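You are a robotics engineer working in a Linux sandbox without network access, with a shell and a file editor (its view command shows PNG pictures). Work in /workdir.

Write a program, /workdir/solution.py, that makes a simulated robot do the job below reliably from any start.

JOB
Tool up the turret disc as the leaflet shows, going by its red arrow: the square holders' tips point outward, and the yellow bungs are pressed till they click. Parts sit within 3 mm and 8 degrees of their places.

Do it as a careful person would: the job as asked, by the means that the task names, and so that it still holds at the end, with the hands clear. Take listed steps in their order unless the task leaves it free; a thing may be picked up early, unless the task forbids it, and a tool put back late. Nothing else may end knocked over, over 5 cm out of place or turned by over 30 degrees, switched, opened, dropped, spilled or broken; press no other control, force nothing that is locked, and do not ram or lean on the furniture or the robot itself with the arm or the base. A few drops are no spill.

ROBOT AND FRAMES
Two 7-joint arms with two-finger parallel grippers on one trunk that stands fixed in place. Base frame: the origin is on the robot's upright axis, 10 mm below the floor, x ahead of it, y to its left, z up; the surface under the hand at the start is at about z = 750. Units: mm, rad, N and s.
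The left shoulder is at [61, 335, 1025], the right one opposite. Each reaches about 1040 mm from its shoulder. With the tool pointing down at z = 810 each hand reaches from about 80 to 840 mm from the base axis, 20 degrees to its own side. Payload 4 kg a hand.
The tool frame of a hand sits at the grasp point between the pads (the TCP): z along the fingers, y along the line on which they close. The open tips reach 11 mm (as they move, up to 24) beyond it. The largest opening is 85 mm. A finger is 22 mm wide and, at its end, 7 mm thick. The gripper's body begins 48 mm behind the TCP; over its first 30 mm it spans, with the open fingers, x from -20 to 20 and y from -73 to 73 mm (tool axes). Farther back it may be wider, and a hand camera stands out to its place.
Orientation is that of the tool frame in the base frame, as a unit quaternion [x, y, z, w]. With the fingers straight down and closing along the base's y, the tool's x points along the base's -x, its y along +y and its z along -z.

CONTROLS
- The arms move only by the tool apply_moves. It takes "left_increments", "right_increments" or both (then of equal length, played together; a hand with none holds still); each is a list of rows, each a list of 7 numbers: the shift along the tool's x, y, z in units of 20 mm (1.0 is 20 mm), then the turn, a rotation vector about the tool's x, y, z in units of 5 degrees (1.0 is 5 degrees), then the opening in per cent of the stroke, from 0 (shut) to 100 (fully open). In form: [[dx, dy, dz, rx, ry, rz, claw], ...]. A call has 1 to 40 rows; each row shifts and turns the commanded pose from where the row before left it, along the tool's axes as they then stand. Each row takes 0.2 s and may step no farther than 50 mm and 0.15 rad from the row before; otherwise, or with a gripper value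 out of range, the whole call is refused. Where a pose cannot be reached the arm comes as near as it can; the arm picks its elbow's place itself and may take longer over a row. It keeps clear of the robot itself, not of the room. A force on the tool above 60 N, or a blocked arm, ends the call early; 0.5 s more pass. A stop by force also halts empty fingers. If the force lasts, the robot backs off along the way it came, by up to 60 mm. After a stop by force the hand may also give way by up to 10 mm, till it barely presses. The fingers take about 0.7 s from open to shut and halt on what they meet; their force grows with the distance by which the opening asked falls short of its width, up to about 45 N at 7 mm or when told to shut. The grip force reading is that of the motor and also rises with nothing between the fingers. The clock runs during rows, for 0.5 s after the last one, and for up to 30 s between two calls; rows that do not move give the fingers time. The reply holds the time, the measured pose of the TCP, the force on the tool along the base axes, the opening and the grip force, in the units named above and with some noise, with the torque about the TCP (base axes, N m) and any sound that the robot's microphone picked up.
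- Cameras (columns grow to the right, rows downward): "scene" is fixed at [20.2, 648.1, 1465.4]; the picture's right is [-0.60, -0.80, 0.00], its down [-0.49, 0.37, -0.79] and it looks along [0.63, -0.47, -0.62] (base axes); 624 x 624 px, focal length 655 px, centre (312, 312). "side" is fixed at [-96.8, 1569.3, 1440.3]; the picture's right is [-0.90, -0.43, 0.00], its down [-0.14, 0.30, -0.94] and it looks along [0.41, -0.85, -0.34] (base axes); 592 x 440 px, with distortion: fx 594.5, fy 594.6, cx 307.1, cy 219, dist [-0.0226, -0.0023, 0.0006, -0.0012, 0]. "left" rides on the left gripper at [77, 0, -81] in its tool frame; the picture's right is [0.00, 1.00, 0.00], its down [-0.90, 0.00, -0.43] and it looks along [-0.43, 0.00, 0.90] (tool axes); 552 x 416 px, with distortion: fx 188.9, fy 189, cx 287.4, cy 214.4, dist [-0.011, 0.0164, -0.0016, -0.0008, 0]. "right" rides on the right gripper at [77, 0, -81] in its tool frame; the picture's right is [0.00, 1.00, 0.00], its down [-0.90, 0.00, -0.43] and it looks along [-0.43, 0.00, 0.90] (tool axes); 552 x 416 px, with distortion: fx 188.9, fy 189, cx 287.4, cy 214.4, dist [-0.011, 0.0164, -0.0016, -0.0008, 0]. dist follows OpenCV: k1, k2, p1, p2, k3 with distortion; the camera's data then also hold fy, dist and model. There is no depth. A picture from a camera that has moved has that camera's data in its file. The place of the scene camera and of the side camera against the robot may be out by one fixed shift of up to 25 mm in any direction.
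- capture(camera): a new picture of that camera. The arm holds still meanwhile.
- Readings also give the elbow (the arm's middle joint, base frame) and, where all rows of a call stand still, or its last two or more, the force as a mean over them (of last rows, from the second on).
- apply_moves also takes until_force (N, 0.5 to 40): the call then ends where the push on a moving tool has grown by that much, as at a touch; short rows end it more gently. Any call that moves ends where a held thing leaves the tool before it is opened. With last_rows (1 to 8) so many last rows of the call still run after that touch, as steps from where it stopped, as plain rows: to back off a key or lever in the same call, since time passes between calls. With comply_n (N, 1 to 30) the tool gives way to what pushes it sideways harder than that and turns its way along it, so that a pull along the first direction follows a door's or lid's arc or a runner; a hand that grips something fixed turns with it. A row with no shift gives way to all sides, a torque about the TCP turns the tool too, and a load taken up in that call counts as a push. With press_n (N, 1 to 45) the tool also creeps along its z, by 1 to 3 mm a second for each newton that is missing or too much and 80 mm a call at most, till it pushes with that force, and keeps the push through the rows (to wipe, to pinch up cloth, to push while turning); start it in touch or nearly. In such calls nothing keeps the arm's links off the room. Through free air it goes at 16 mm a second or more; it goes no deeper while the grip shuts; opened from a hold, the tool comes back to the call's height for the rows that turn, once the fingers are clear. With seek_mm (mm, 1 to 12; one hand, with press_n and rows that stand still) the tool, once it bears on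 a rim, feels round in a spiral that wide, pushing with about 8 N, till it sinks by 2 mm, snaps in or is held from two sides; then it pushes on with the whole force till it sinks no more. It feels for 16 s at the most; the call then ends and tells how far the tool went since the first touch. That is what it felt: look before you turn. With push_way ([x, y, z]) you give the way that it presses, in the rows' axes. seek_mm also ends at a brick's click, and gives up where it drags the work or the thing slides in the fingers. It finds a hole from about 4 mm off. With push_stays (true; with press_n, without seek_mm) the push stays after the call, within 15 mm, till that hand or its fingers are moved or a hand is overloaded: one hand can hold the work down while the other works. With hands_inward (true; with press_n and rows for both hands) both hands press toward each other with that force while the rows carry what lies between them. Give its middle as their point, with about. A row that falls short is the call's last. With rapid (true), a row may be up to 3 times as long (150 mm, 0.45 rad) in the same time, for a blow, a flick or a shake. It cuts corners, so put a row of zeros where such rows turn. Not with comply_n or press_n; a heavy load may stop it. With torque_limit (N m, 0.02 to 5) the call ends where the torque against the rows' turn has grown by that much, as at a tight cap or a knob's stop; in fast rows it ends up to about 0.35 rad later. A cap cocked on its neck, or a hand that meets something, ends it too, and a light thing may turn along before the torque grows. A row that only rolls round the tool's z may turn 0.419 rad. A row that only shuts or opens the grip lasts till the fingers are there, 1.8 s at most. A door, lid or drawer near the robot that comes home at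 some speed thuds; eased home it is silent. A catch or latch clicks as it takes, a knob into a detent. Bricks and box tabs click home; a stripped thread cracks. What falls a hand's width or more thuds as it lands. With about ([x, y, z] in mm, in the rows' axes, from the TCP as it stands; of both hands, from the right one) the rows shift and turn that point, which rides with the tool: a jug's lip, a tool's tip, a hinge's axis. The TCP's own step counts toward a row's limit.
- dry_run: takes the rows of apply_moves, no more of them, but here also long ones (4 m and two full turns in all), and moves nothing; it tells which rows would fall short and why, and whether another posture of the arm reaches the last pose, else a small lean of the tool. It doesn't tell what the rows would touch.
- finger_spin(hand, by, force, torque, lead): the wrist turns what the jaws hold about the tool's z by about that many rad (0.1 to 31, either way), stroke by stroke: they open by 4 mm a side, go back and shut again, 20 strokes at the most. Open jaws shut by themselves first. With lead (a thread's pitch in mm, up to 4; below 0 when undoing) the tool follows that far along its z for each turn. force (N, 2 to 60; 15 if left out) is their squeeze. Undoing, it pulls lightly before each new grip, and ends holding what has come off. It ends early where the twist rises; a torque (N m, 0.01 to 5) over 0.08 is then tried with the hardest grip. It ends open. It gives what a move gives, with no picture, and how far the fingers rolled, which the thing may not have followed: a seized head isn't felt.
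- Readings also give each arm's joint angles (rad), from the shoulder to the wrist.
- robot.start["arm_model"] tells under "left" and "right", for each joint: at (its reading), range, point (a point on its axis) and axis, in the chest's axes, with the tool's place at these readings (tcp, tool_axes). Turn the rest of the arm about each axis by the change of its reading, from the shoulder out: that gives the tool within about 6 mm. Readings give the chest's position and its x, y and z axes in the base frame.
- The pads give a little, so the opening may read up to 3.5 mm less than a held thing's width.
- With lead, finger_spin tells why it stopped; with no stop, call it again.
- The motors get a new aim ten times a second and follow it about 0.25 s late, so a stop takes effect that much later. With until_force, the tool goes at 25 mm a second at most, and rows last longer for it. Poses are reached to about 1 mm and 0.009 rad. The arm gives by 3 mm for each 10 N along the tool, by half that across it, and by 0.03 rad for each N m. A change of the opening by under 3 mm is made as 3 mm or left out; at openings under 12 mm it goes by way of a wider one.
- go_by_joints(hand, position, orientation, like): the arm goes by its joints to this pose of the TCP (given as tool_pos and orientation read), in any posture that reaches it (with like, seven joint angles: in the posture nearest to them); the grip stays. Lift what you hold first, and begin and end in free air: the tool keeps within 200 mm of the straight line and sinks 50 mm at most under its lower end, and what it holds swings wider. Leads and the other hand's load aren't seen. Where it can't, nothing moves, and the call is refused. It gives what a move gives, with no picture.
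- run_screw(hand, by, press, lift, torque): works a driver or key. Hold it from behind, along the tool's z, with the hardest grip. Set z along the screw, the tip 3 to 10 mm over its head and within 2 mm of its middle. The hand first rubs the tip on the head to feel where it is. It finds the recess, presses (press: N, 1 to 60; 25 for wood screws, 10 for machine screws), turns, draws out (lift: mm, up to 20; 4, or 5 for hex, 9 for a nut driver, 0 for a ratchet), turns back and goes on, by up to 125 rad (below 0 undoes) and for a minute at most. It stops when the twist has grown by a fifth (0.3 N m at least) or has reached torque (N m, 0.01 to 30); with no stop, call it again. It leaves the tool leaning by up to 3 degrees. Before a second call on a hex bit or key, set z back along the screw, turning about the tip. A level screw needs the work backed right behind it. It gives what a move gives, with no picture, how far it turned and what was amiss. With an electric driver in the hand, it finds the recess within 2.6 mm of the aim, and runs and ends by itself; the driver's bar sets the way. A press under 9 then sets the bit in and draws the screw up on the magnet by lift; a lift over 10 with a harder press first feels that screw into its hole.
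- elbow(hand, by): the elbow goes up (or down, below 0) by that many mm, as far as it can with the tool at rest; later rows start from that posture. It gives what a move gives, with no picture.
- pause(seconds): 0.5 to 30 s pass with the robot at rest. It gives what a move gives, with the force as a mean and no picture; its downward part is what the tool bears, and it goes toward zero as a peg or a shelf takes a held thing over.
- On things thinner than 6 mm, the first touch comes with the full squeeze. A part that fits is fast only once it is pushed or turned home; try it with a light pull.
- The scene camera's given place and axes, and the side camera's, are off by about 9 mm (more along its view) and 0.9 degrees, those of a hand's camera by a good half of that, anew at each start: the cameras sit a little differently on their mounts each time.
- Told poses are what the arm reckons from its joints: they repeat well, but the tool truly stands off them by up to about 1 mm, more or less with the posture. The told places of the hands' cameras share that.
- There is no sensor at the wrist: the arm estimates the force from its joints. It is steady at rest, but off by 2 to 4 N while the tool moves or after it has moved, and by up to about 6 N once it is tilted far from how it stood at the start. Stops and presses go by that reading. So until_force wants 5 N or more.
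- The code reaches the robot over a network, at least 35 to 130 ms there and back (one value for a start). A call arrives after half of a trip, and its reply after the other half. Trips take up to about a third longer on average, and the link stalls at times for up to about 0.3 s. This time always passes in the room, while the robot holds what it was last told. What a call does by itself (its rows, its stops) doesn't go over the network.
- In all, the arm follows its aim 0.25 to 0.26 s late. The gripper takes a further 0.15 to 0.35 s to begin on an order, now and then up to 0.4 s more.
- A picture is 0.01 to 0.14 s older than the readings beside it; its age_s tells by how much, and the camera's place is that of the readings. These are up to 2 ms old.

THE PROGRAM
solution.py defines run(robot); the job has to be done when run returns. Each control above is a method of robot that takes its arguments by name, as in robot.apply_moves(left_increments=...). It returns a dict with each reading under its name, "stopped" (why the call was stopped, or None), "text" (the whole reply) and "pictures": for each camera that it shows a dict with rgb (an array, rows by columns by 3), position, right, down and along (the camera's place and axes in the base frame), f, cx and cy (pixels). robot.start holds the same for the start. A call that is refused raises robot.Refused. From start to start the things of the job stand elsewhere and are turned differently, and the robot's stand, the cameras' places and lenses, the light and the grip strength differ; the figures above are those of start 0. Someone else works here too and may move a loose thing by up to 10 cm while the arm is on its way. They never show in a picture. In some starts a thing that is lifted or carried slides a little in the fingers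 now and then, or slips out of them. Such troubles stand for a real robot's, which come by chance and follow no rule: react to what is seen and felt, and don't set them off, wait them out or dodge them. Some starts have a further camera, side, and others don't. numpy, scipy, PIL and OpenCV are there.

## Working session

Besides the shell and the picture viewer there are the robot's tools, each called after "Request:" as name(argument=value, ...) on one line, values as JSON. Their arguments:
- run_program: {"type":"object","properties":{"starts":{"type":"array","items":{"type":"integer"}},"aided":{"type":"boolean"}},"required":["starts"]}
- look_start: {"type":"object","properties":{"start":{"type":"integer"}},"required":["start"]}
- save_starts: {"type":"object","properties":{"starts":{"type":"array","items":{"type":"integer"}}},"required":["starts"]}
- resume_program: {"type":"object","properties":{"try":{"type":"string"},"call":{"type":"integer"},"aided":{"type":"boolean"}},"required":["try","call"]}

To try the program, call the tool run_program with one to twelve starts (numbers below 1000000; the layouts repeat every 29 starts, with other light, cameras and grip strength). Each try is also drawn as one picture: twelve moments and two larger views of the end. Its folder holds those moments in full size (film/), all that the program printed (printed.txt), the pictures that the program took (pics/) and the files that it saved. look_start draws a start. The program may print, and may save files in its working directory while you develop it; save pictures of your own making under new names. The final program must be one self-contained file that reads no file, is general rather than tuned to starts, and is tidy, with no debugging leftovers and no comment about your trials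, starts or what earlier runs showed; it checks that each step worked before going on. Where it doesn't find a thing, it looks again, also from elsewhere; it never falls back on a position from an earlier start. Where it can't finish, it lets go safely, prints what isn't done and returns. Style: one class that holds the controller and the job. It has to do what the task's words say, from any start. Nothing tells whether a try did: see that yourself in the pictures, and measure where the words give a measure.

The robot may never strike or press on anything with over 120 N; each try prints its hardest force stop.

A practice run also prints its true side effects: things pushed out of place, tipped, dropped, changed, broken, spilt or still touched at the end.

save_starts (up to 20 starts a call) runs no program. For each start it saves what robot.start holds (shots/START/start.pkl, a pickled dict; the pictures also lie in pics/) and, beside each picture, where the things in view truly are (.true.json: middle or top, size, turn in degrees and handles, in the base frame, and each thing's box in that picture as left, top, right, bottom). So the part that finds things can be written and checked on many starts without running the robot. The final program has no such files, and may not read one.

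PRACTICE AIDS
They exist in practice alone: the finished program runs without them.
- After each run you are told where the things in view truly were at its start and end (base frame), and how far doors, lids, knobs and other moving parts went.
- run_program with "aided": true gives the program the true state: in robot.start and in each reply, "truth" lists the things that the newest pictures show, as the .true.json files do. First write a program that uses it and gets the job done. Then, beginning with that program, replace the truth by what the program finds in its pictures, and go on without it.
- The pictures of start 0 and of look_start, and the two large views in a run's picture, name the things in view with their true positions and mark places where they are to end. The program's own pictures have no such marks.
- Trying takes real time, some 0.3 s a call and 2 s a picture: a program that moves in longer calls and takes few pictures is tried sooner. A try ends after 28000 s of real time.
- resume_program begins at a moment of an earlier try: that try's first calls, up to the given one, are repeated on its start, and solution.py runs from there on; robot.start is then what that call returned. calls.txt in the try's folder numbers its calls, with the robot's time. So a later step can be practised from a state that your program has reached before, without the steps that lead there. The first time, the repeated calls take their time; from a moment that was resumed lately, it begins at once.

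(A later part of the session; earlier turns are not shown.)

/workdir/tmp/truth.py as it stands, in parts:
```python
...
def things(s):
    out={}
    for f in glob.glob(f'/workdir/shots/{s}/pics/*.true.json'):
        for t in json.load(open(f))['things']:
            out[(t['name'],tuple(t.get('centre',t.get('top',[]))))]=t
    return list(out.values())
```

```bash
cd /workdir && ls -la . src tmp runs && cat src/00_head.py src/10_arm.py
```

```text
.:
total 56
drwxr-xr-x  8 agent agent  4096 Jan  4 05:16 .
drwxr-xr-x 22 root  root   4096 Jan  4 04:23 ..
drwxr-xr-x  2 agent agent  4096 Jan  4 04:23 pics
drwxr-xr-x  8 agent agent  4096 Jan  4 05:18 runs
drwxr-xr-x 42 agent agent  4096 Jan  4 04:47 shots
-rw-r--r--  1 agent agent 23499 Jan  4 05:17 solution.py
drwxr-xr-x  2 agent agent  4096 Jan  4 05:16 src
drwxr-xr-x  3 agent agent  4096 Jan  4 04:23 start0
drwxr-xr-x  2 agent agent  4096 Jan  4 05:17 tmp

runs:
total 32
drwxr-xr-x 8 agent agent 4096 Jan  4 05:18 .
drwxr-xr-x 8 agent agent 4096 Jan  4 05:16 ..
drwxr-xr-x 3 agent agent 4096 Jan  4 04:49 003_start8
drwxr-xr-x 4 agent agent 4096 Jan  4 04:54 004_start0
drwxr-xr-x 4 agent agent 4096 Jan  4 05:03 005_start0
drwxr-xr-x 4 agent agent 4096 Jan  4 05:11 006_start0
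drwxr-xr-x 4 agent agent 4096 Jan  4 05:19 007_start0
drwxr-xr-x 4 agent agent 4096 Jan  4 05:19 007_start7

src:
total 36
drwxr-xr-x 2 agent agent 4096 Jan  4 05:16 .
drwxr-xr-x 8 agent agent 4096 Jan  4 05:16 ..
-rw-r--r-- 1 agent agent 2874 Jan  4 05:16 00_head.py
-rw-r--r-- 1 agent agent 6361 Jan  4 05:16 10_arm.py
-rw-r--r-- 1 agent agent 4315 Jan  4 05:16 20_pictures.py
-rw-r--r-- 1 agent agent 7100 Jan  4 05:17 30_disc.py

tmp:
total 31528
drwxr-xr-x 2 agent agent    4096 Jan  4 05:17 .
drwxr-xr-x 8 agent agent    4096 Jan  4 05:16 ..
-rw-r--r-- 1 agent agent 1314642 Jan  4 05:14 a.png
-rw-r--r-- 1 agent agent 1610774 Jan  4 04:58 b.png
-rw-r--r-- 1 agent agent    3898 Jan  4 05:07 base.py
-rw-r--r-- 1 agent agent   20650 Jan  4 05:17 built.py
-rw-r--r-- 1 agent agent    2723 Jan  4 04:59 cal1.py
-rw-r--r-- 1 agent agent    2014 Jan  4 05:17 collect.py
-rw-r--r-- 1 agent agent     494 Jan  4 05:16 dev.py
-rw-r--r-- 1 agent agent    1679 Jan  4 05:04 geo.py
-rw-r--r-- 1 agent agent    1157 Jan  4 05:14 hand.py
-rw-r--r-- 1 agent agent  186876 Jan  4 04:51 lay.png
-rw-r--r-- 1 agent agent 1869153 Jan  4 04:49 leaf0.png
-rw-r--r-- 1 agent agent     835 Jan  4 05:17 logwrap.py
-rw-r--r-- 1 agent agent 3371994 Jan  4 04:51 m.png
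-rw-r--r-- 1 agent agent 3250119 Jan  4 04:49 m0.png
-rw-r--r-- 1 agent agent 3333354 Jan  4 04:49 m12.png
-rw-r--r-- 1 agent agent 3567272 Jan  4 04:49 m18.png
-rw-r--r-- 1 agent agent 3504014 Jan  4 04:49 m24.png
-rw-r--r-- 1 agent agent 3444625 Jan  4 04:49 m6.png
-rw-r--r-- 1 agent agent 1773879 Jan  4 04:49 sc0.png
-rw-r--r-- 1 agent agent 1630326 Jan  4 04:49 sc1.png
-rw-r--r-- 1 agent agent 1495684 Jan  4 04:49 sc2.png
-rw-r--r-- 1 agent agent 1829974 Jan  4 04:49 sc3.png
-rw-r--r-- 1 agent agent     932 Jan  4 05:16 t1.py
-rw-r--r-- 1 agent agent     273 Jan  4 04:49 truth.py
-rw-r--r-- 1 agent agent     252 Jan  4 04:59 x.pkl
"""Tools up the turret disc as its leaflet shows. Lengths are in mm, angles in rad, poses 4 x 4."""

from types import SimpleNamespace as Record

import cv2
import numpy as np
from scipy import ndimage
from scipy.optimize import least_squares
from scipy.spatial.transform import Rotation

UP = np.array([0.0, 0.0, 1.0])
HANDS = ("left", "right")

# The disc, in its own frame: origin in the middle of its top, x along the red arrow.
DISC_HEIGHT, DISC_RADIUS, STATION_RADIUS, HOLE_RADIUS = 66.0, 106.3, 80.0, 10.75
ARROW = np.array([[2.5, 16.0, 5.0], [2.5, -16.0, 5.0], [35.0, 0.0, 5.0]])

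STROKE = 85.0
WRIST_REACH = 715.0


def unit(v):
    return v / np.maximum(np.linalg.norm(v, axis=-1, keepdims=True), 1e-9)


def dot(a, b):
    return np.sum(a * b, axis=-1)


def pose(shift=(0, 0, 0), turn=(0, 0, 0)):
    """Poses from shifts and rotation vectors, which may be stacked."""
    shift, turn = np.broadcast_arrays(np.asarray(shift, float), np.asarray(turn, float))
    out = np.zeros(shift.shape[:-1] + (4, 4))
    turns = Rotation.from_rotvec(np.array(turn).reshape(-1, 3)).as_matrix()
    out[..., :3, :3] = turns.reshape(shift.shape + (3,))
    out[..., :3, 3] = shift
    out[..., 3, 3] = 1
    return out


def inverse(frames):
    return np.linalg.inv(frames)


def carry(frames, points):
    """Points of a frame (or of each of a stack of frames) in the frame's parent."""
    return points @ np.swapaxes(frames[..., :3, :3], -1, -2) + frames[..., None, :3, 3]


def raised(frames, by):
    return pose(np.multiply.outer(by, UP)) @ frames


def turn_of(frame):
    return Rotation.from_matrix(frame[:3, :3]).as_rotvec()


def bearing(angles):
    angles = np.asarray(angles, float)
    return np.stack([np.cos(angles), np.sin(angles), np.zeros_like(angles)], axis=-1)


def circle(count):
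    return np.arange(count) * 2 * np.pi / count


def tip_reach(opening):
    """How far the finger tips reach beyond the grasp point."""
    return np.sqrt(57.15 ** 2 - (opening / 2 - 5.4) ** 2) - 33.0


def finger_links(opening):
    """The links of one finger as chains of cross sections (z, inner y, outer y, half width in x)."""
    inner, tip = opening / 2, tip_reach(opening)
    return [[(tip, inner, inner + 7, 11), (tip - 7, inner, inner + 12, 11), (tip - 38, inner, inner + 15, 11)],
            [(tip - 38, inner + 1, inner + 18, 13), (tip - 47, inner + 1, inner + 31, 19),
             (-78, 5, 60 + 0.15 * opening, 19)]]


class TurretJob:
    """The arms' controller, the eyes and the job."""

    def __init__(self, robot):
        self.robot = robot
        self.state = dict(robot.start)
        self.aim = {hand: self.tool(hand) for hand in HANDS}
        self.opening = {hand: STROKE for hand in HANDS}
        self.mount = {hand: np.eye(4) for hand in HANDS}
        self.arm = {hand: self.measure_arm(hand) for hand in HANDS}
        self.disc = None

    # ------------------------------------------------------------------ arms

    def measure_arm(self, hand):
        model = self.robot.start["arm_model"][hand]
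        joints = np.array(model["point"]) @ np.array(self.state["chest axes"]) + self.state["chest position"]
        return Record(shoulder=np.append(joints[0, :2], joints[1, 2]),
                      upper=np.linalg.norm(joints[3] - joints[1]), fore=np.linalg.norm(joints[5] - joints[3]),
                      hand=np.linalg.norm(np.array(model["tcp"]) - model["point"][5]))

    def tool(self, hand):
        turn = Rotation.from_quat(self.state[hand + "_orientation"]).as_rotvec()
        return pose(self.state[hand + "_tool_pos"], turn)

    def width(self, hand):
        return self.state[hand + "_gripper_width"]

    def posture(self, hand, tools):
        """How the arm stands at these tool poses with its elbow up."""
        arm, fingers = self.arm[hand], tools[..., :3, 2]
        wrist = tools[..., :3, 3] - arm.hand * fingers
        reach = np.linalg.norm(wrist - arm.shoulder, axis=-1)
        line = unit(wrist - arm.shoulder)
        level = unit(np.cross(UP, line))
        along = (arm.upper ** 2 - arm.fore ** 2 + reach ** 2) / (2 * reach)
        out = np.sqrt(np.maximum(arm.upper ** 2 - along ** 2, 0))
        elbow = arm.shoulder + along[..., None] * line + out[..., None] * np.cross(line, level)
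        forearm = unit(wrist - elbow)
        hinge = unit(np.cross(fingers, forearm))
        closing = tools[..., :3, 1]
        return Record(reach=reach, elbow=elbow, wrist=wrist, hinge=hinge,
                      bend=np.arccos(np.clip(dot(forearm, fingers), -1, 1)),
                      roll=np.arccos(np.clip(-dot(hinge, level), -1, 1)),
                      twist=np.arctan2(dot(np.cross(hinge, closing), fingers), dot(hinge, closing)))

    def reachable(self, hand, tools):
        now = self.posture(hand, tools)
        return ((now.reach < WRIST_REACH) & (now.reach > 280) & (now.bend > 0.25) & (now.bend < 1.92)
                & (now.roll < 1.65) & (np.abs(now.twist) < 2.65))

    def hold(self, hand, position, fingers, twist, reach=WRIST_REACH - 3):
        """The tool pose with this twist of the last joint, leaning outward as far as the reach asks."""
        arm, fingers = self.arm[hand], unit(np.asarray(fingers, float))
        line = position - arm.shoulder
        far = np.linalg.norm(line)
        least = min((far ** 2 + arm.hand ** 2 - reach ** 2) / (2 * far * arm.hand), 0.97)
        if fingers @ line / far < least:
            across = unit(fingers - line * (fingers @ line) / far ** 2)
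            fingers = least * line / far + np.sqrt(1 - least ** 2) * across
        tool = pose(position)
        tool[:3, 2] = fingers
        hinge = self.posture(hand, tool).hinge
        tool[:3, 1] = np.cos(twist) * hinge + np.sin(twist) * np.cross(fingers, hinge)
        tool[:3, 0] = np.cross(tool[:3, 1], fingers)
        return tool

    def note(self, reply):
        self.state.update(reply)
        return reply

    def drive(self, hand, tools, opening=None, rest=2, **options):
        """Plays one row for each pose, then rows at rest. Returns the last reply."""
        if opening is not None:
            self.opening[hand] = float(np.clip(opening, 0, STROKE))
        if options:
            self.aim[hand] = self.tool(hand)
        claw = 100 * self.opening[hand] / STROKE
        tools = list(tools)
        tools += [tools[-1] if tools else self.aim[hand]] * rest
        while tools:
            batch, tools, rows = tools[:40], tools[40:], []
            for tool in batch:
                step = inverse(self.aim[hand]) @ tool
                row = [*step[:3, 3] / 20, *np.degrees(turn_of(step)) / 5, claw]
                rows.append([round(float(value), 6) for value in row])
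                self.aim[hand] = tool
            reply = self.note(self.robot.apply_moves(**{hand + "_increments": rows}, **options))
            miss = inverse(self.aim[hand]) @ self.tool(hand)
            astray = np.linalg.norm(miss[:3, 3]) > 1.7 or np.linalg.norm(turn_of(miss)) > 0.014
            if reply["stopped"] or options or "now the measured one" in reply["text"] or (astray and not tools):
                self.aim[hand] = self.tool(hand)
            if reply["stopped"]:
                break
        return reply

    def line(self, start, goal, step):
        """Poses on the straight way from start to goal."""
        shift, turn = goal[:3, 3] - start[:3, 3], turn_of(inverse(start) @ goal)
        count = int(max(np.linalg.norm(shift) / step, np.linalg.norm(turn) / 0.1)) + 1
        shares = np.arange(1, count + 1)[:, None] / count
        return list(pose(shares * shift) @ start @ pose(turn=shares * turn))

    def slide(self, hand, goal, step=15.0, **options):
        return self.drive(hand, self.line(self.aim[hand], goal, step), **options)

    def route(self, hand, goal, height, step):
        """Poses up to the height, across with the turn of the hand, and down to the goal."""
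        start = self.aim[hand]
        ends = np.array([start, goal])
        twists, fingers = self.posture(hand, ends).twist, ends[:, :3, 2]
        over = ends[:, :3, 3].copy()
        over[:, 2] = np.maximum(over[:, 2], height)
        corners = [(start[:3, 3], 0.0), (over[0], 0.0), (over[1], 1.0), (goal[:3, 3], 1.0)]
        tools = [start]
        for (here, turned), (there, to_turn) in zip(corners, corners[1:]):
            swing = (to_turn - turned) * np.hypot(twists[1] - twists[0], np.linalg.norm(fingers[1] - fingers[0]))
            count = int(np.ceil(max(np.linalg.norm(there - here) / step, swing / 0.09)))
            for done in np.arange(1, count + 1) / max(count, 1):
                share = turned + (to_turn - turned) * done
                tool = self.hold(hand, here + (there - here) * done, fingers[0] + (fingers[1] - fingers[0]) * share,
                                 twists[0] + (twists[1] - twists[0]) * share, WRIST_REACH + 6)
                tools += self.line(tools[-1], tool, 48.0)
        return tools[1:] + self.line(tools[-1], goal, step)

    def raise_elbow(self, hand):
        sag = self.posture(hand, self.tool(hand)).elbow - self.state[hand + "_elbow"]
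        if np.linalg.norm(sag) > 75 and sag[2] > 8:
            self.note(self.robot.elbow(hand=hand, by=float(sag[2] + 20)))
```

```bash
cd /workdir && cat src/20_pictures.py src/30_disc.py tmp/collect.py tmp/logwrap.py tmp/dev.py tmp/truth.py
```

```text
    # -------------------------------------------------------------- pictures

    def view_of(self, camera, picture):
        """A picture freed of distortion, with the camera's pose and a mask of what the fingers leave open."""
        height, width = picture["rgb"].shape[:2]
        lens = np.array([[picture["f"], 0, picture["cx"]], [0, picture.get("fy", picture["f"]), picture["cy"]],
                         [0, 0, 1]], float)
        xs, ys = cv2.initUndistortRectifyMap(lens, np.array(picture.get("dist", np.zeros(5)), float), None, lens,
                                             (width, height), cv2.CV_32FC1)
        told = pose(picture["position"])
        told[:3, :3] = Rotation.from_matrix(np.array([picture[k] for k in ("right", "down", "along")]).T).as_matrix()
        view = Record(camera=camera, lens=lens, told=told, eye=told @ self.mount.get(camera, np.eye(4)),
                      rgb=cv2.remap(np.float32(picture["rgb"]), xs, ys, cv2.INTER_CUBIC).clip(0, 255),
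                      open=np.uint8((xs > 1) & (ys > 1) & (xs < width - 2) & (ys < height - 2)))
        if camera in HANDS:
            view.tool = self.tool(camera)
            links = finger_links(self.width(camera))
            pieces = [pair for link in links for pair in zip(link, link[1:])] + [[(-52, 0, 32, 20), (-78, 0, 42, 30)]]
            for piece in pieces:
                for side in (1, -1):
                    corners = [(x, side * y, z) for z, inner, outer, half in piece
                               for y in (inner - 0.7, outer) for x in (half, -half)]
                    pixels = self.project(view, carry(view.tool, np.array(corners)))
                    cv2.fillConvexPoly(view.open, cv2.convexHull(np.int32(pixels.round())), 0)
        return view

    def look(self, camera):
        return self.view_of(camera, self.robot.capture(camera=camera)["pictures"][camera])

    @staticmethod
    def project(view, points, eye=None):
        eye = view.eye if eye is None else eye
        seen = (points - eye[:3, 3]) @ (view.lens @ eye[:3, :3].T).T
        return np.where(seen[..., 2:] > 5, seen[..., :2] / np.maximum(seen[..., 2:], 5), -1e4)

    @staticmethod
    def sample(image, pixels):
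        """The image's values at these pixels, blended; zero outside it."""
        flat = np.float32(pixels).reshape(-1, 2)
        padded = np.zeros((len(flat) // 1024 + 1, 1024, 2), np.float32)
        padded.reshape(-1, 2)[:len(flat)] = flat
        values = cv2.remap(image, padded, None, cv2.INTER_LINEAR)
        return values.reshape((-1,) + image.shape[2:])[:len(flat)].reshape(pixels.shape[:-1] + image.shape[2:])

    @staticmethod
    def on_plane(view, pixels, height):
        rays = np.append(pixels, np.ones(np.shape(pixels)[:-1] + (1,)), axis=-1) @ inverse(view.lens).T
        rays = rays @ view.eye[:3, :3].T
        return view.eye[:3, 3] + rays * (height - view.eye[2, 3]) / np.minimum(rays[..., 2:], -1e-3)

    def trace(self, view, points, normals, span, rate):
        """Seeks edges across a model's outline. rate turns the colours along each normal into edge strength.

        Returns which points found an edge, and the edges' pixels and normals."""
        pixels = self.project(view, points)
        along = unit(self.project(view, points + 0.1 * np.cross(normals[0], normals[1])) - pixels)
        across = along[:, ::-1] * [1, -1]
        across *= np.sign(dot(across, self.project(view, points + 0.1 * normals[0]) - pixels))[:, None]
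        steps = np.arange(-span - 2, span + 2.01, 0.5)
        lines = pixels[:, None] + steps[:, None] * across[:, None]
        strength = rate(lines)[:, 3:-3]
        clear = self.sample(view.open, lines)[:, 3:-3] > 0
        clear = ndimage.minimum_filter1d(clear, 5, axis=1)
        steps = steps[3:-3]
        best = np.argmax((strength * clear * np.exp(-0.5 * (steps / (span + 0.5)) ** 2))[:, 1:-1], axis=1) + 1
        before, peak, after = (strength[np.arange(len(best)), best + k] for k in (-1, 0, 1))
        found = (peak > 1) & (peak >= before) & (peak >= after) & clear[np.arange(len(best)), best]
        found &= clear[:, len(steps) // 2]
        offset = steps[best] + 0.25 * (after - before) / np.maximum(2 * peak - before - after, 1e-6)
        return found, (pixels + offset[:, None] * across)[found], across[found]

    # -------------------------------------------------------------- the disc

    @property
    def bench(self):
        return self.disc[2, 3] - DISC_HEIGHT

    def spot_disc(self, view, heights):
        """The best guess at the disc in one picture: a red arrow inside a ring of eight dark holes."""
        red = (view.rgb[..., 0] > 1.6 * view.rgb[..., 1:].max(axis=2) + 8) & (view.open > 0)
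        count, _, stats, middles = cv2.connectedComponentsWithStats(np.uint8(red))
        light = np.log(cv2.GaussianBlur(view.rgb.mean(axis=2), (0, 0), 1) + 8)
        ring = STATION_RADIUS * bearing(circle(16))[:, None] + 7 * bearing(circle(5))
        best = (0.0, None)
        for blob in range(1, count):
            if stats[blob, cv2.CC_STAT_AREA] < 15:
                continue
            spots = np.array([self.on_plane(view, middles[blob], height + ARROW[0, 2]) for height in heights])
            discs = pose(spots[:, None], np.outer(circle(120), UP)).reshape(-1, 4, 4) @ pose(-ARROW.mean(axis=0))
            pixels = self.project(view, carry(discs, ring.reshape(-1, 3))).reshape(-1, 16, 5, 2)
            shade, seen = self.sample(light, pixels).mean(axis=2), self.sample(view.open, pixels).all(axis=2)
            between = np.minimum(shade[:, 1::2], np.roll(shade[:, 1::2], 1, axis=1))
            seen = seen[:, ::2] & seen[:, 1::2] & np.roll(seen[:, 1::2], 1, axis=1)
            scores = (np.tanh(between - shade[:, ::2]) * seen).mean(axis=1)
            if scores.max() > best[0]:
                best = (scores.max(), discs[scores.argmax()])
        return best

    def disc_edges(self, view, disc, span, stations):
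        """The edges of the open holes, of the rim and of the arrow that a picture shows."""
        rim, around = bearing(circle(64)), bearing(circle(20))
        centres = STATION_RADIUS * bearing(circle(8))[[number - 1 for number in stations]]
        sides = np.roll(ARROW, -1, axis=0) - ARROW
        shares = np.linspace(0.15, 0.85, 10)[:, None, None]
        outlines = [((centres[:, None] + HOLE_RADIUS * around).reshape(-1, 3), np.tile(around, (len(centres), 1)),
                     [0.05, 0.05, 0.05]),
                    (DISC_RADIUS * rim, rim, [-0.2, 0.4, -0.2]),
                    ((ARROW + shares * sides).reshape(-1, 3), np.tile(unit(np.cross(sides, UP)), (10, 1)),
                     [-0.1, 0.1, 0.0])]
        edges = []
        for points, normals, tint in outlines:
            def rate(lines, tint=tint):
                return ndimage.gaussian_filter1d(self.sample(view.rgb, lines) @ tint, 1.2, axis=1, order=1) * 2
            found, pixels, across = self.trace(view, carry(disc, points), (normals @ disc[:3, :3].T, UP), span, rate)
            edges.append((points[found], pixels, across))
        return [np.concatenate(column) for column in zip(*edges)]

    def fit_disc(self, views, disc, free, spans, stations=range(1, 9)):
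        """Fits the disc, and the mount of the camera that took the views, to the pictures' edges.

        free holds the likely errors of the disc (x, y, z, turn) and of the mount (shift, turn).
        Returns the disc, the mount, the number of edges and their middle miss in pixels."""
        mount = inverse(views[0].told) @ views[0].eye
        free, change = np.maximum(free, 1e-6), np.zeros(10)

        def changed(change):
            step = change * free
            return pose(step[:3]) @ disc @ pose(turn=step[3] * UP), mount @ pose(step[4:7], step[7:])

        def misses(change):
            placed, mounted = changed(change)
            return np.concatenate([dot(self.project(view, carry(placed, points), view.told @ mounted) - pixels, across)
                                   for view, (points, pixels, across) in zip(views, edges)] + [change * 0.3])

        for span in spans:
            placed, mounted = changed(change)
            edges = [self.disc_edges(Record(**{**vars(view), "eye": view.told @ mounted}), placed, span, stations)
                     for view in views]
            fit = least_squares(misses, change, loss="soft_l1", f_scale=0.15 * span, max_nfev=12)
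            change = fit.x
        left = np.abs(fit.fun[:-10])
        return *changed(change), len(left), np.median(left) if len(left) else np.inf

    def outward(self, hand, point):
        return unit((point - self.arm[hand].shoulder) * [1, 1, 0])

    def vantage(self, hand, target, distance, lean=(0.0, 0.0), twist=0.0):
        """A tool pose whose camera sees the target clear of the fingers. lean is outward and to the left."""
        out = self.outward(hand, target)
        fingers = lean[0] * out + lean[1] * np.cross(UP, out) - UP
        seen_at = np.array([77 - 0.21 * distance, 0, 0.98 * distance - 81])
        tool = pose(target + distance * UP / 2)
        for _ in range(8):
            tool = self.hold(hand, tool[:3, 3], fingers, twist)
            tool[:3, 3] += 0.7 * (target - carry(tool, seen_at[None])[0])
        return self.hold(hand, tool[:3, 3], fingers, twist)

    def find_disc(self):
        """Takes the disc from the first pictures, or from where a hand's camera is led along the bench."""
        heights = np.arange(785.0, 835.0, 6.0)
        guesses = [self.spot_disc(self.view_of(camera, picture), heights)
                   for camera, picture in self.robot.start["pictures"].items()]
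        places = [disc[:3, 3] for score, disc in sorted(guesses, key=lambda guess: -guess[0]) if score > 0.3]
        places += [620 * bearing(angle) + heights.mean() * UP for angle in (0, -0.45, -0.9, 0.45, 0.9)]
        for place in places:
            hand = min(HANDS, key=lambda hand: np.linalg.norm(place - self.arm[hand].shoulder))
            self.travel(hand, self.vantage(hand, place, 310.0, (0.25, 0)), opening=0)
            view = self.look(hand)
            score, disc = self.spot_disc(view, heights)
            if score > 0.45:
                self.disc = self.fit_disc([view], disc, [20, 20, 20, 0.1] + [0] * 6, (6, 4, 2))[0]
                return hand
        raise RuntimeError("the turret disc was not found")

    def calibrate(self, hand):
        """Finds how the hand's camera sits on its mount, from views of the disc on all sides."""
        views = []
        for lean, twist in (((0.0, 0.0), -2.0), ((0.0, 0.4), -1.0), ((0.55, 0.0), 0.0), ((-0.25, 0.0), 0.0),
                            ((0.0, -0.4), 1.0), ((0.0, 0.0), 2.0)):
            goal = self.vantage(hand, self.disc[:3, 3], 190.0, lean, twist)
            if self.reachable(hand, goal):
                self.travel(hand, goal, opening=0)
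                views.append(self.look(hand))
        if len(views) < 4:
            return False
        errors = [10, 10, 10, 0.05] + [4] * 3 + [0.01] * 3
        disc, mount, count, miss = self.fit_disc(views, self.disc, errors, (8, 6, 4, 3, 2, 2))
        print("cal", hand, len(views), disc[:3, 3].round(2), turn_of(disc)[2].round(4), mount[:3, 3].round(2), turn_of(mount).round(4), count, miss)
        if count < 400 or miss > 0.8:
            return False
        self.mount[hand], self.discs[hand] = mount, disc
        return True

    def travel(self, hand, goal, opening=None):
        other = HANDS[hand == "left"]
        if other not in self.parked:
            side = 1 if other == "left" else -1
            spot = self.arm[other].shoulder + 260 * bearing(0.6 * side) + 45 * UP
            self.drive(other, self.route(other, self.hold(other, spot, -UP, 0.0), 0, 45))
            self.raise_elbow(other)
        self.parked = {other}
        r = self.drive(hand, self.route(hand, goal, 0, 45), opening=opening)
        miss = inverse(goal) @ self.tool(hand)
        print(hand, r["t"], goal[:3, 3].round(), "tilt", round(np.degrees(np.arccos(-goal[2, 2]))), "miss", np.linalg.norm(miss[:3, 3]).round(1), np.linalg.norm(turn_of(miss)).round(3), "sag", (self.posture(hand, goal).elbow - r[hand + "_elbow"]).round(), r[hand + "_joint angles"], r["stopped"], [k for k in r if "leant" in k or "short" in k])
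        self.raise_elbow(hand)

    def work(self):
        self.parked, self.discs = set(), {}
        first = self.find_disc()
        for hand in (first, HANDS[first == "left"]):
            if np.linalg.norm((self.disc[:3, 3] - self.arm[hand].shoulder)[:2]) < 930 and self.calibrate(hand):
                self.disc = self.discs[first]
        stops = [(x, y, z) for y in (-400, -200, 0, 200, 400) for x, z in ((130, 130), (-80, 170))]
        spots = carry(self.disc, np.array(stops, float))
        plan = []
        for spot in spots:
            hand = min(self.discs, key=lambda h: np.linalg.norm(spot - self.arm[h].shoulder))
            plan.append((hand, spot))
        for hand, spot in sorted(plan, key=lambda p: p[0] != hand):
            goal = self.hold(hand, spot, -0.35 * self.disc[:3, 0] - UP, 0.0)
            if self.reachable(hand, goal) and goal[2, 2] < -0.5:
                self.travel(hand, goal)
                self.look(hand)
            else:
                print("skip", hand, spot)


def run(robot):
    robot = Logged(robot)
    try:
        TurretJob(robot).work()
    finally:
        robot.save()


class Logged:
    def __init__(self, robot):
        self.inner, self.Refused, self.start, self.log = robot, robot.Refused, robot.start, []
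        self.log.append(("start", {}, self.pack(robot.start)))
    def pack(self, reply):
        out = dict(reply)
        out["pictures"] = {c: {k: v for k, v in p.items() if k != "rgb"} for c, p in reply.get("pictures", {}).items()}
        return out
    def __getattr__(self, name):
        def call(**kw):
            try:
                reply = getattr(self.inner, name)(**kw)
            except self.Refused as e:
                self.log.append((name, kw, ("refused", str(e)))); raise
            self.log.append((name, kw, self.pack(reply)))
            return reply
        return call
    def save(self):
        import pickle
        pickle.dump(self.log, open("log.pkl", "wb"))
import glob,sys,pickle,types,numpy as np,cv2,time
sys.path.insert(0,'/workdir/tmp')
np.set_printoptions(precision=2,suppress=True,linewidth=180)
def source(): return ''.join(open(f).read() for f in sorted(glob.glob('/workdir/src/*.py')))
def load():
    open('/workdir/tmp/built.py','w').write(source())
    import built; return built
def job_for(M,s):
    st=pickle.load(open(f'/workdir/shots/{s}/start.pkl','rb'))
    return M.TurretJob(types.SimpleNamespace(start=st,Refused=ValueError)),st
import json,glob,pickle,numpy as np
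def things(s):
    out={}
    for f in glob.glob(f'/workdir/shots/{s}/pics/*.true.json'):
        for t in json.load(open(f))['things']:
            out[(t['name'],tuple(t.get('centre',t.get('top',[]))))]=t
    return list(out.values())
```

```bash
cd /workdir && ls runs/007_start0 runs/007_start0/pics && cat runs/007_start0/printed.txt | cut -c1-260 && python -c "
import sys; sys.path.insert(0,'tmp')
from truth import things
for t in things(0): print(t)
"
```

```text
runs/007_start0:
calls.txt
film
film.png
log.pkl
pics
printed.txt
solution.py

runs/007_start0/pics:
000_left.json
000_left.png
000_right.json
000_right.png
000_scene.json
000_scene.png
000_side.json
000_side.png
007_left.json
007_left.png
010_left.json
010_left.png
013_left.json
013_left.png
015_left.json
015_left.png
018_left.json
018_left.png
021_left.json
021_left.png
028_right.json
028_right.png
031_right.json
031_right.png
033_right.json
033_right.png
036_right.json
036_right.png
038_right.json
038_right.png
041_right.json
041_right.png
044_right.json
044_right.png
046_right.json
046_right.png
048_right.json
048_right.png
051_right.json
051_right.png
055_left.json
055_left.png
057_left.json
057_left.png
060_left.json
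060_left.png
062_left.json
062_left.png
064_left.json
064_left.png
067_left.json
067_left.png
left 21.7 [ 551.  198. 1022.] tilt 14 miss 0.3 0.005 sag [0. 7. 0.] [0.351, 0.328, 0.126, 1.569, -0.056, 1.005, 0.047] None []
left 27.6 [624. 136. 924.] tilt 0 miss 0.3 0.008 sag [18. 67. 12.] [0.578, 0.812, 0.543, 1.098, -0.393, 1.326, -1.751] None []
left 33.8 [575. 126. 909.] tilt 22 miss 0.2 0.004 sag [27. 43.  5.] [0.764, 0.778, 0.37, 1.25, 0.126, 1.232, -0.822] None []
left 37.7 [610. 176. 930.] tilt 14 miss 0.5 0.003 sag [ 1.  3. -1.] [0.298, 0.92, 0.077, 0.808, -0.054, 1.658, 0.03] None []
left 41.5 [606. 237. 909.] tilt 22 miss 0.2 0.005 sag [  0. -36.   3.] [-0.136, 0.778, -0.201, 1.232, -0.241, 1.25, 0.909] None []
left 47.6 [643. 203. 924.] tilt 0 miss 0.6 0.003 sag [-15. -54.   8.] [0.049, 0.812, -0.363, 1.073, 0.271, 1.302, 1.836] None []
cal left 5 [619.24 171.1  815.33] -3.0063 [ 3.41 -3.34  1.35] [-0.0132 -0.006   0.0089] 805 0.21961420330127993
right 70.0 [636. 141. 921.] tilt 11 miss 2.3 0.003 sag [-31.  34.   8.] [0.579, 1.098, -0.494, 0.518, 0.463, 1.377, 1.868] None []
right 76.0 [629. 100. 901.] tilt 22 miss 1.1 0.005 sag [-25.  37.  14.] [0.386, 1.168, -0.506, 0.476, 0.091, 1.473, 0.871] None []
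right 80.0 [557. 116. 890.] tilt 29 miss 0.9 0.002 sag [-14.  16.   1.] [0.67, 0.693, -0.096, 1.522, 0.152, 0.429, -0.12] None []
right 82.4 [586. 141. 917.] tilt 4 miss 1.0 0.005 sag [-14.  13.   3.] [0.696, 1.077, -0.148, 0.494, 0.133, 1.501, -0.031] None []
right 86.1 [550. 189. 901.] tilt 22 miss 1.7 0.008 sag [ 4. -4.  1.] [1.005, 1.122, 0.145, 0.506, 0.253, 1.471, -0.951] None []
right 92.1 [592. 191. 921.] tilt 11 miss 1.2 0.004 sag [ 2. -4.  2.] [0.803, 1.072, 0.131, 0.499, -0.119, 1.375, -1.96] None []
cal right 6 [619.24 171.12 815.12] -3.0072 [1.45 0.79 9.97] [-0.0058  0.0014  0.0067] 1045 0.3446796888356128
right 98.2 [517. -45. 945.] tilt 19 miss 1.7 0.007 sag [-22.  27.   1.] [0.494, 0.459, -0.225, 1.677, 0.408, 0.759, -0.133] None []
right 100.5 [725. -16. 985.] tilt 19 miss 1.7 0.009 sag [-13.  19.   3.] [0.433, 0.895, -0.175, 0.716, 0.281, 1.232, -0.052] None []
right 103.3 [ 544. -243.  945.] tilt 19 miss 1.4 0.005 sag [-5. 25.  1.] [0.038, 0.34, -0.199, 1.869, 0.164, 0.609, -0.124] None []
right 105.6 [ 752. -214.  985.] tilt 19 miss 1.4 0.008 sag [-4. 27.  1.] [0.094, 0.766, -0.164, 0.981, 0.147, 1.068, -0.072] None []
left 112.2 [436. 550. 945.] tilt 19 miss 0.4 0.001 sag [-6. 10. -0.] [-0.468, 0.234, 0.215, 2.018, -0.372, 0.634, 0.091] None []
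left 114.5 [645. 578. 985.] tilt 19 miss 0.3 0.005 sag [-7. 14.  1.] [-0.358, 0.6, 0.171, 1.281, -0.253, 0.963, 0.089] None []
left 117.6 [463. 352. 945.] tilt 19 miss 0.4 0.002 sag [-1. -3. -0.] [0.028, 0.15, 0.066, 2.126, 0.045, 0.536, 0.03] None []
left 120.0 [672. 380. 985.] tilt 19 miss 0.4 0.007 sag [-0.  5. -1.] [-0.019, 0.539, 0.082, 1.384, -0.026, 0.883, 0.037] None []
left 123.7 [490. 154. 945.] tilt 19 miss 0.6 0.005 sag [-5. -8. -1.] [0.489, 0.311, -0.047, 1.904, 0.358, 0.689, -0.03] None []
left 126.2 [699. 182. 985.] tilt 19 miss 0.6 0.003 sag [-2. -5. -0.] [0.295, 0.658, 0.005, 1.173, 0.161, 1.009, 0.002] None []
{'name': 'roughing holder', 'centre': [499.0, 425.0, 787.0], 'size': [59.0, 36.0, 58.0], 'yaw': -164.0, 'tilt': 0, 'foot_top_z': [758.0, 816.0], 'box': [379, 190, 402, 218]}
{'name': 'finishing holder', 'centre': [416.0, 370.0, 779.0], 'size': [59.0, 36.0, 58.0], 'yaw': 176.0, 'tilt': 0, 'foot_top_z': [750.0, 808.0], 'box': [357, 149, 382, 179]}
{'name': 'round holder', 'centre': [671.0, 566.0, 780.0], 'size': [36.0, 36.0, 60.0], 'yaw': 60.0, 'tilt': 0, 'foot_top_z': [750.0, 810.0], 'box': [413, 247, 437, 269]}
{'name': 'reducing sleeve', 'centre': [477.0, 284.0, 767.0], 'size': [27.0, 27.0, 34.0], 'yaw': 85.0, 'tilt': 0, 'foot_top_z': [750.0, 784.0], 'box': [320, 182, 332, 196]}
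{'name': 'coated drill', 'centre': [619.0, -25.0, 805.0], 'size': [12.0, 12.0, 100.0], 'yaw': -68.0, 'tilt': 0, 'foot_top_z': [755.0, 854.0], 'box': [190, 239, 207, 261]}
{'name': 'round holder', 'centre': [747.0, 349.0, 788.0], 'size': [36.0, 36.0, 60.0], 'yaw': -91.0, 'tilt': 0, 'foot_top_z': [758.0, 818.0], 'box': [335, 275, 350, 292]}
{'name': 'reducing sleeve', 'centre': [643.0, -275.0, 767.0], 'size': [27.0, 27.0, 34.0], 'yaw': -24.0, 'tilt': 0, 'foot_top_z': [750.0, 784.0], 'box': [107, 240, 126, 255]}
{'name': 'countersink', 'centre': [556.0, -126.0, 787.0], 'size': [23.0, 23.0, 74.0], 'yaw': -69.0, 'tilt': 0, 'foot_top_z': [750.0, 824.0], 'box': [145, 213, 168, 232]}
{'name': 'round holder', 'centre': [649.0, 316.0, 780.0], 'size': [36.0, 36.0, 60.0], 'yaw': 20.0, 'tilt': 0, 'foot_top_z': [750.0, 810.0], 'box': [326, 241, 342, 263]}
{'name': 'reducing sleeve', 'centre': [849.0, -109.0, 767.0], 'size': [27.0, 27.0, 34.0], 'yaw': -147.0, 'tilt': 0, 'foot_top_z': [750.0, 784.0]}
{'name': 'reamer', 'centre': [659.0, -127.0, 810.0], 'size': [16.0, 16.0, 110.0], 'yaw': -68.0, 'tilt': 0, 'foot_top_z': [755.0, 865.0], 'box': [147, 252, 173, 279]}
{'name': 'station bung', 'centre': [515.0, -14.0, 763.0], 'size': [30.0, 30.0, 27.0], 'yaw': -77.0, 'tilt': 0, 'foot_top_z': [750.0, 777.0], 'box': [197, 196, 209, 209]}
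{'name': 'station bung', 'centre': [512.0, -71.0, 763.0], 'size': [30.0, 30.0, 27.0], 'yaw': -71.0, 'tilt': 0, 'foot_top_z': [750.0, 777.0], 'box': [174, 196, 187, 207]}
{'name': 'station bung', 'centre': [540.0, -241.0, 763.0], 'size': [30.0, 30.0, 27.0], 'yaw': -155.0, 'tilt': 0, 'foot_top_z': [750.0, 777.0], 'box': [108, 207, 124, 217]}
{'name': 'drill block', 'centre': [639.0, -76.0, 765.0], 'size': [159.0, 50.0, 30.0], 'yaw': -68.0, 'tilt': 0, 'foot_top_z': [750.0, 780.0], 'box': [158, 226, 221, 263]}
{'name': 'short nylon block', 'centre': [520.0, 395.0, 769.0], 'size': [132.0, 60.0, 38.0], 'yaw': -74.0, 'tilt': 0, 'foot_top_z': [750.0, 788.0], 'box': [338, 183, 401, 225]}
```

View /workdir/start0/pics/000_scene.png

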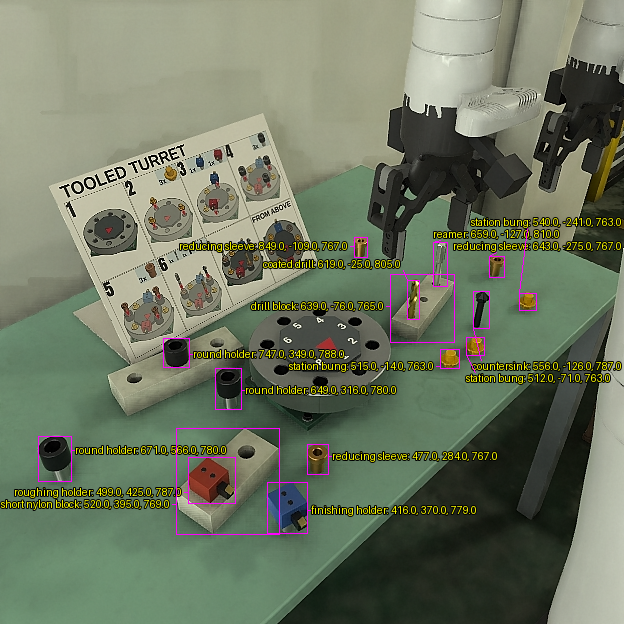

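```bash
cd /workdir && cat > tmp/mont.py <<'E'
import sys,cv2,numpy as np
def mont(files,out,cols=3,scale=1.0):
    ims=[cv2.imread(f) if isinstance(f,str) else f for f in files]
    ims=[cv2.resize(i,None,fx=scale,fy=scale,interpolation=cv2.INTER_CUBIC) for i in ims]
    h=max(i.shape[0] for i in ims); w=max(i.shape[1] for i in ims)
    rows=(len(ims)+cols-1)//cols
    M=np.zeros((rows*h,cols*w,3),np.uint8)
    for k,i in enumerate(ims):
        r,c=divmod(k,cols); M[r*h:r*h+i.shape[0],c*w:c*w+i.shape[1]]=i
    cv2.imwrite(out,M)
if __name__=='__main__':
    mont(sys.argv[4:],sys.argv[1],int(sys.argv[2]),float(sys.argv[3]))
E
python tmp/mont.py tmp/a.png 3 1.0 runs/007_start0/pics/{044,046,048,051}_right.png runs/007_start0/pics/{055,057,060,062,064}_left.png
```

```text
(no output)
```

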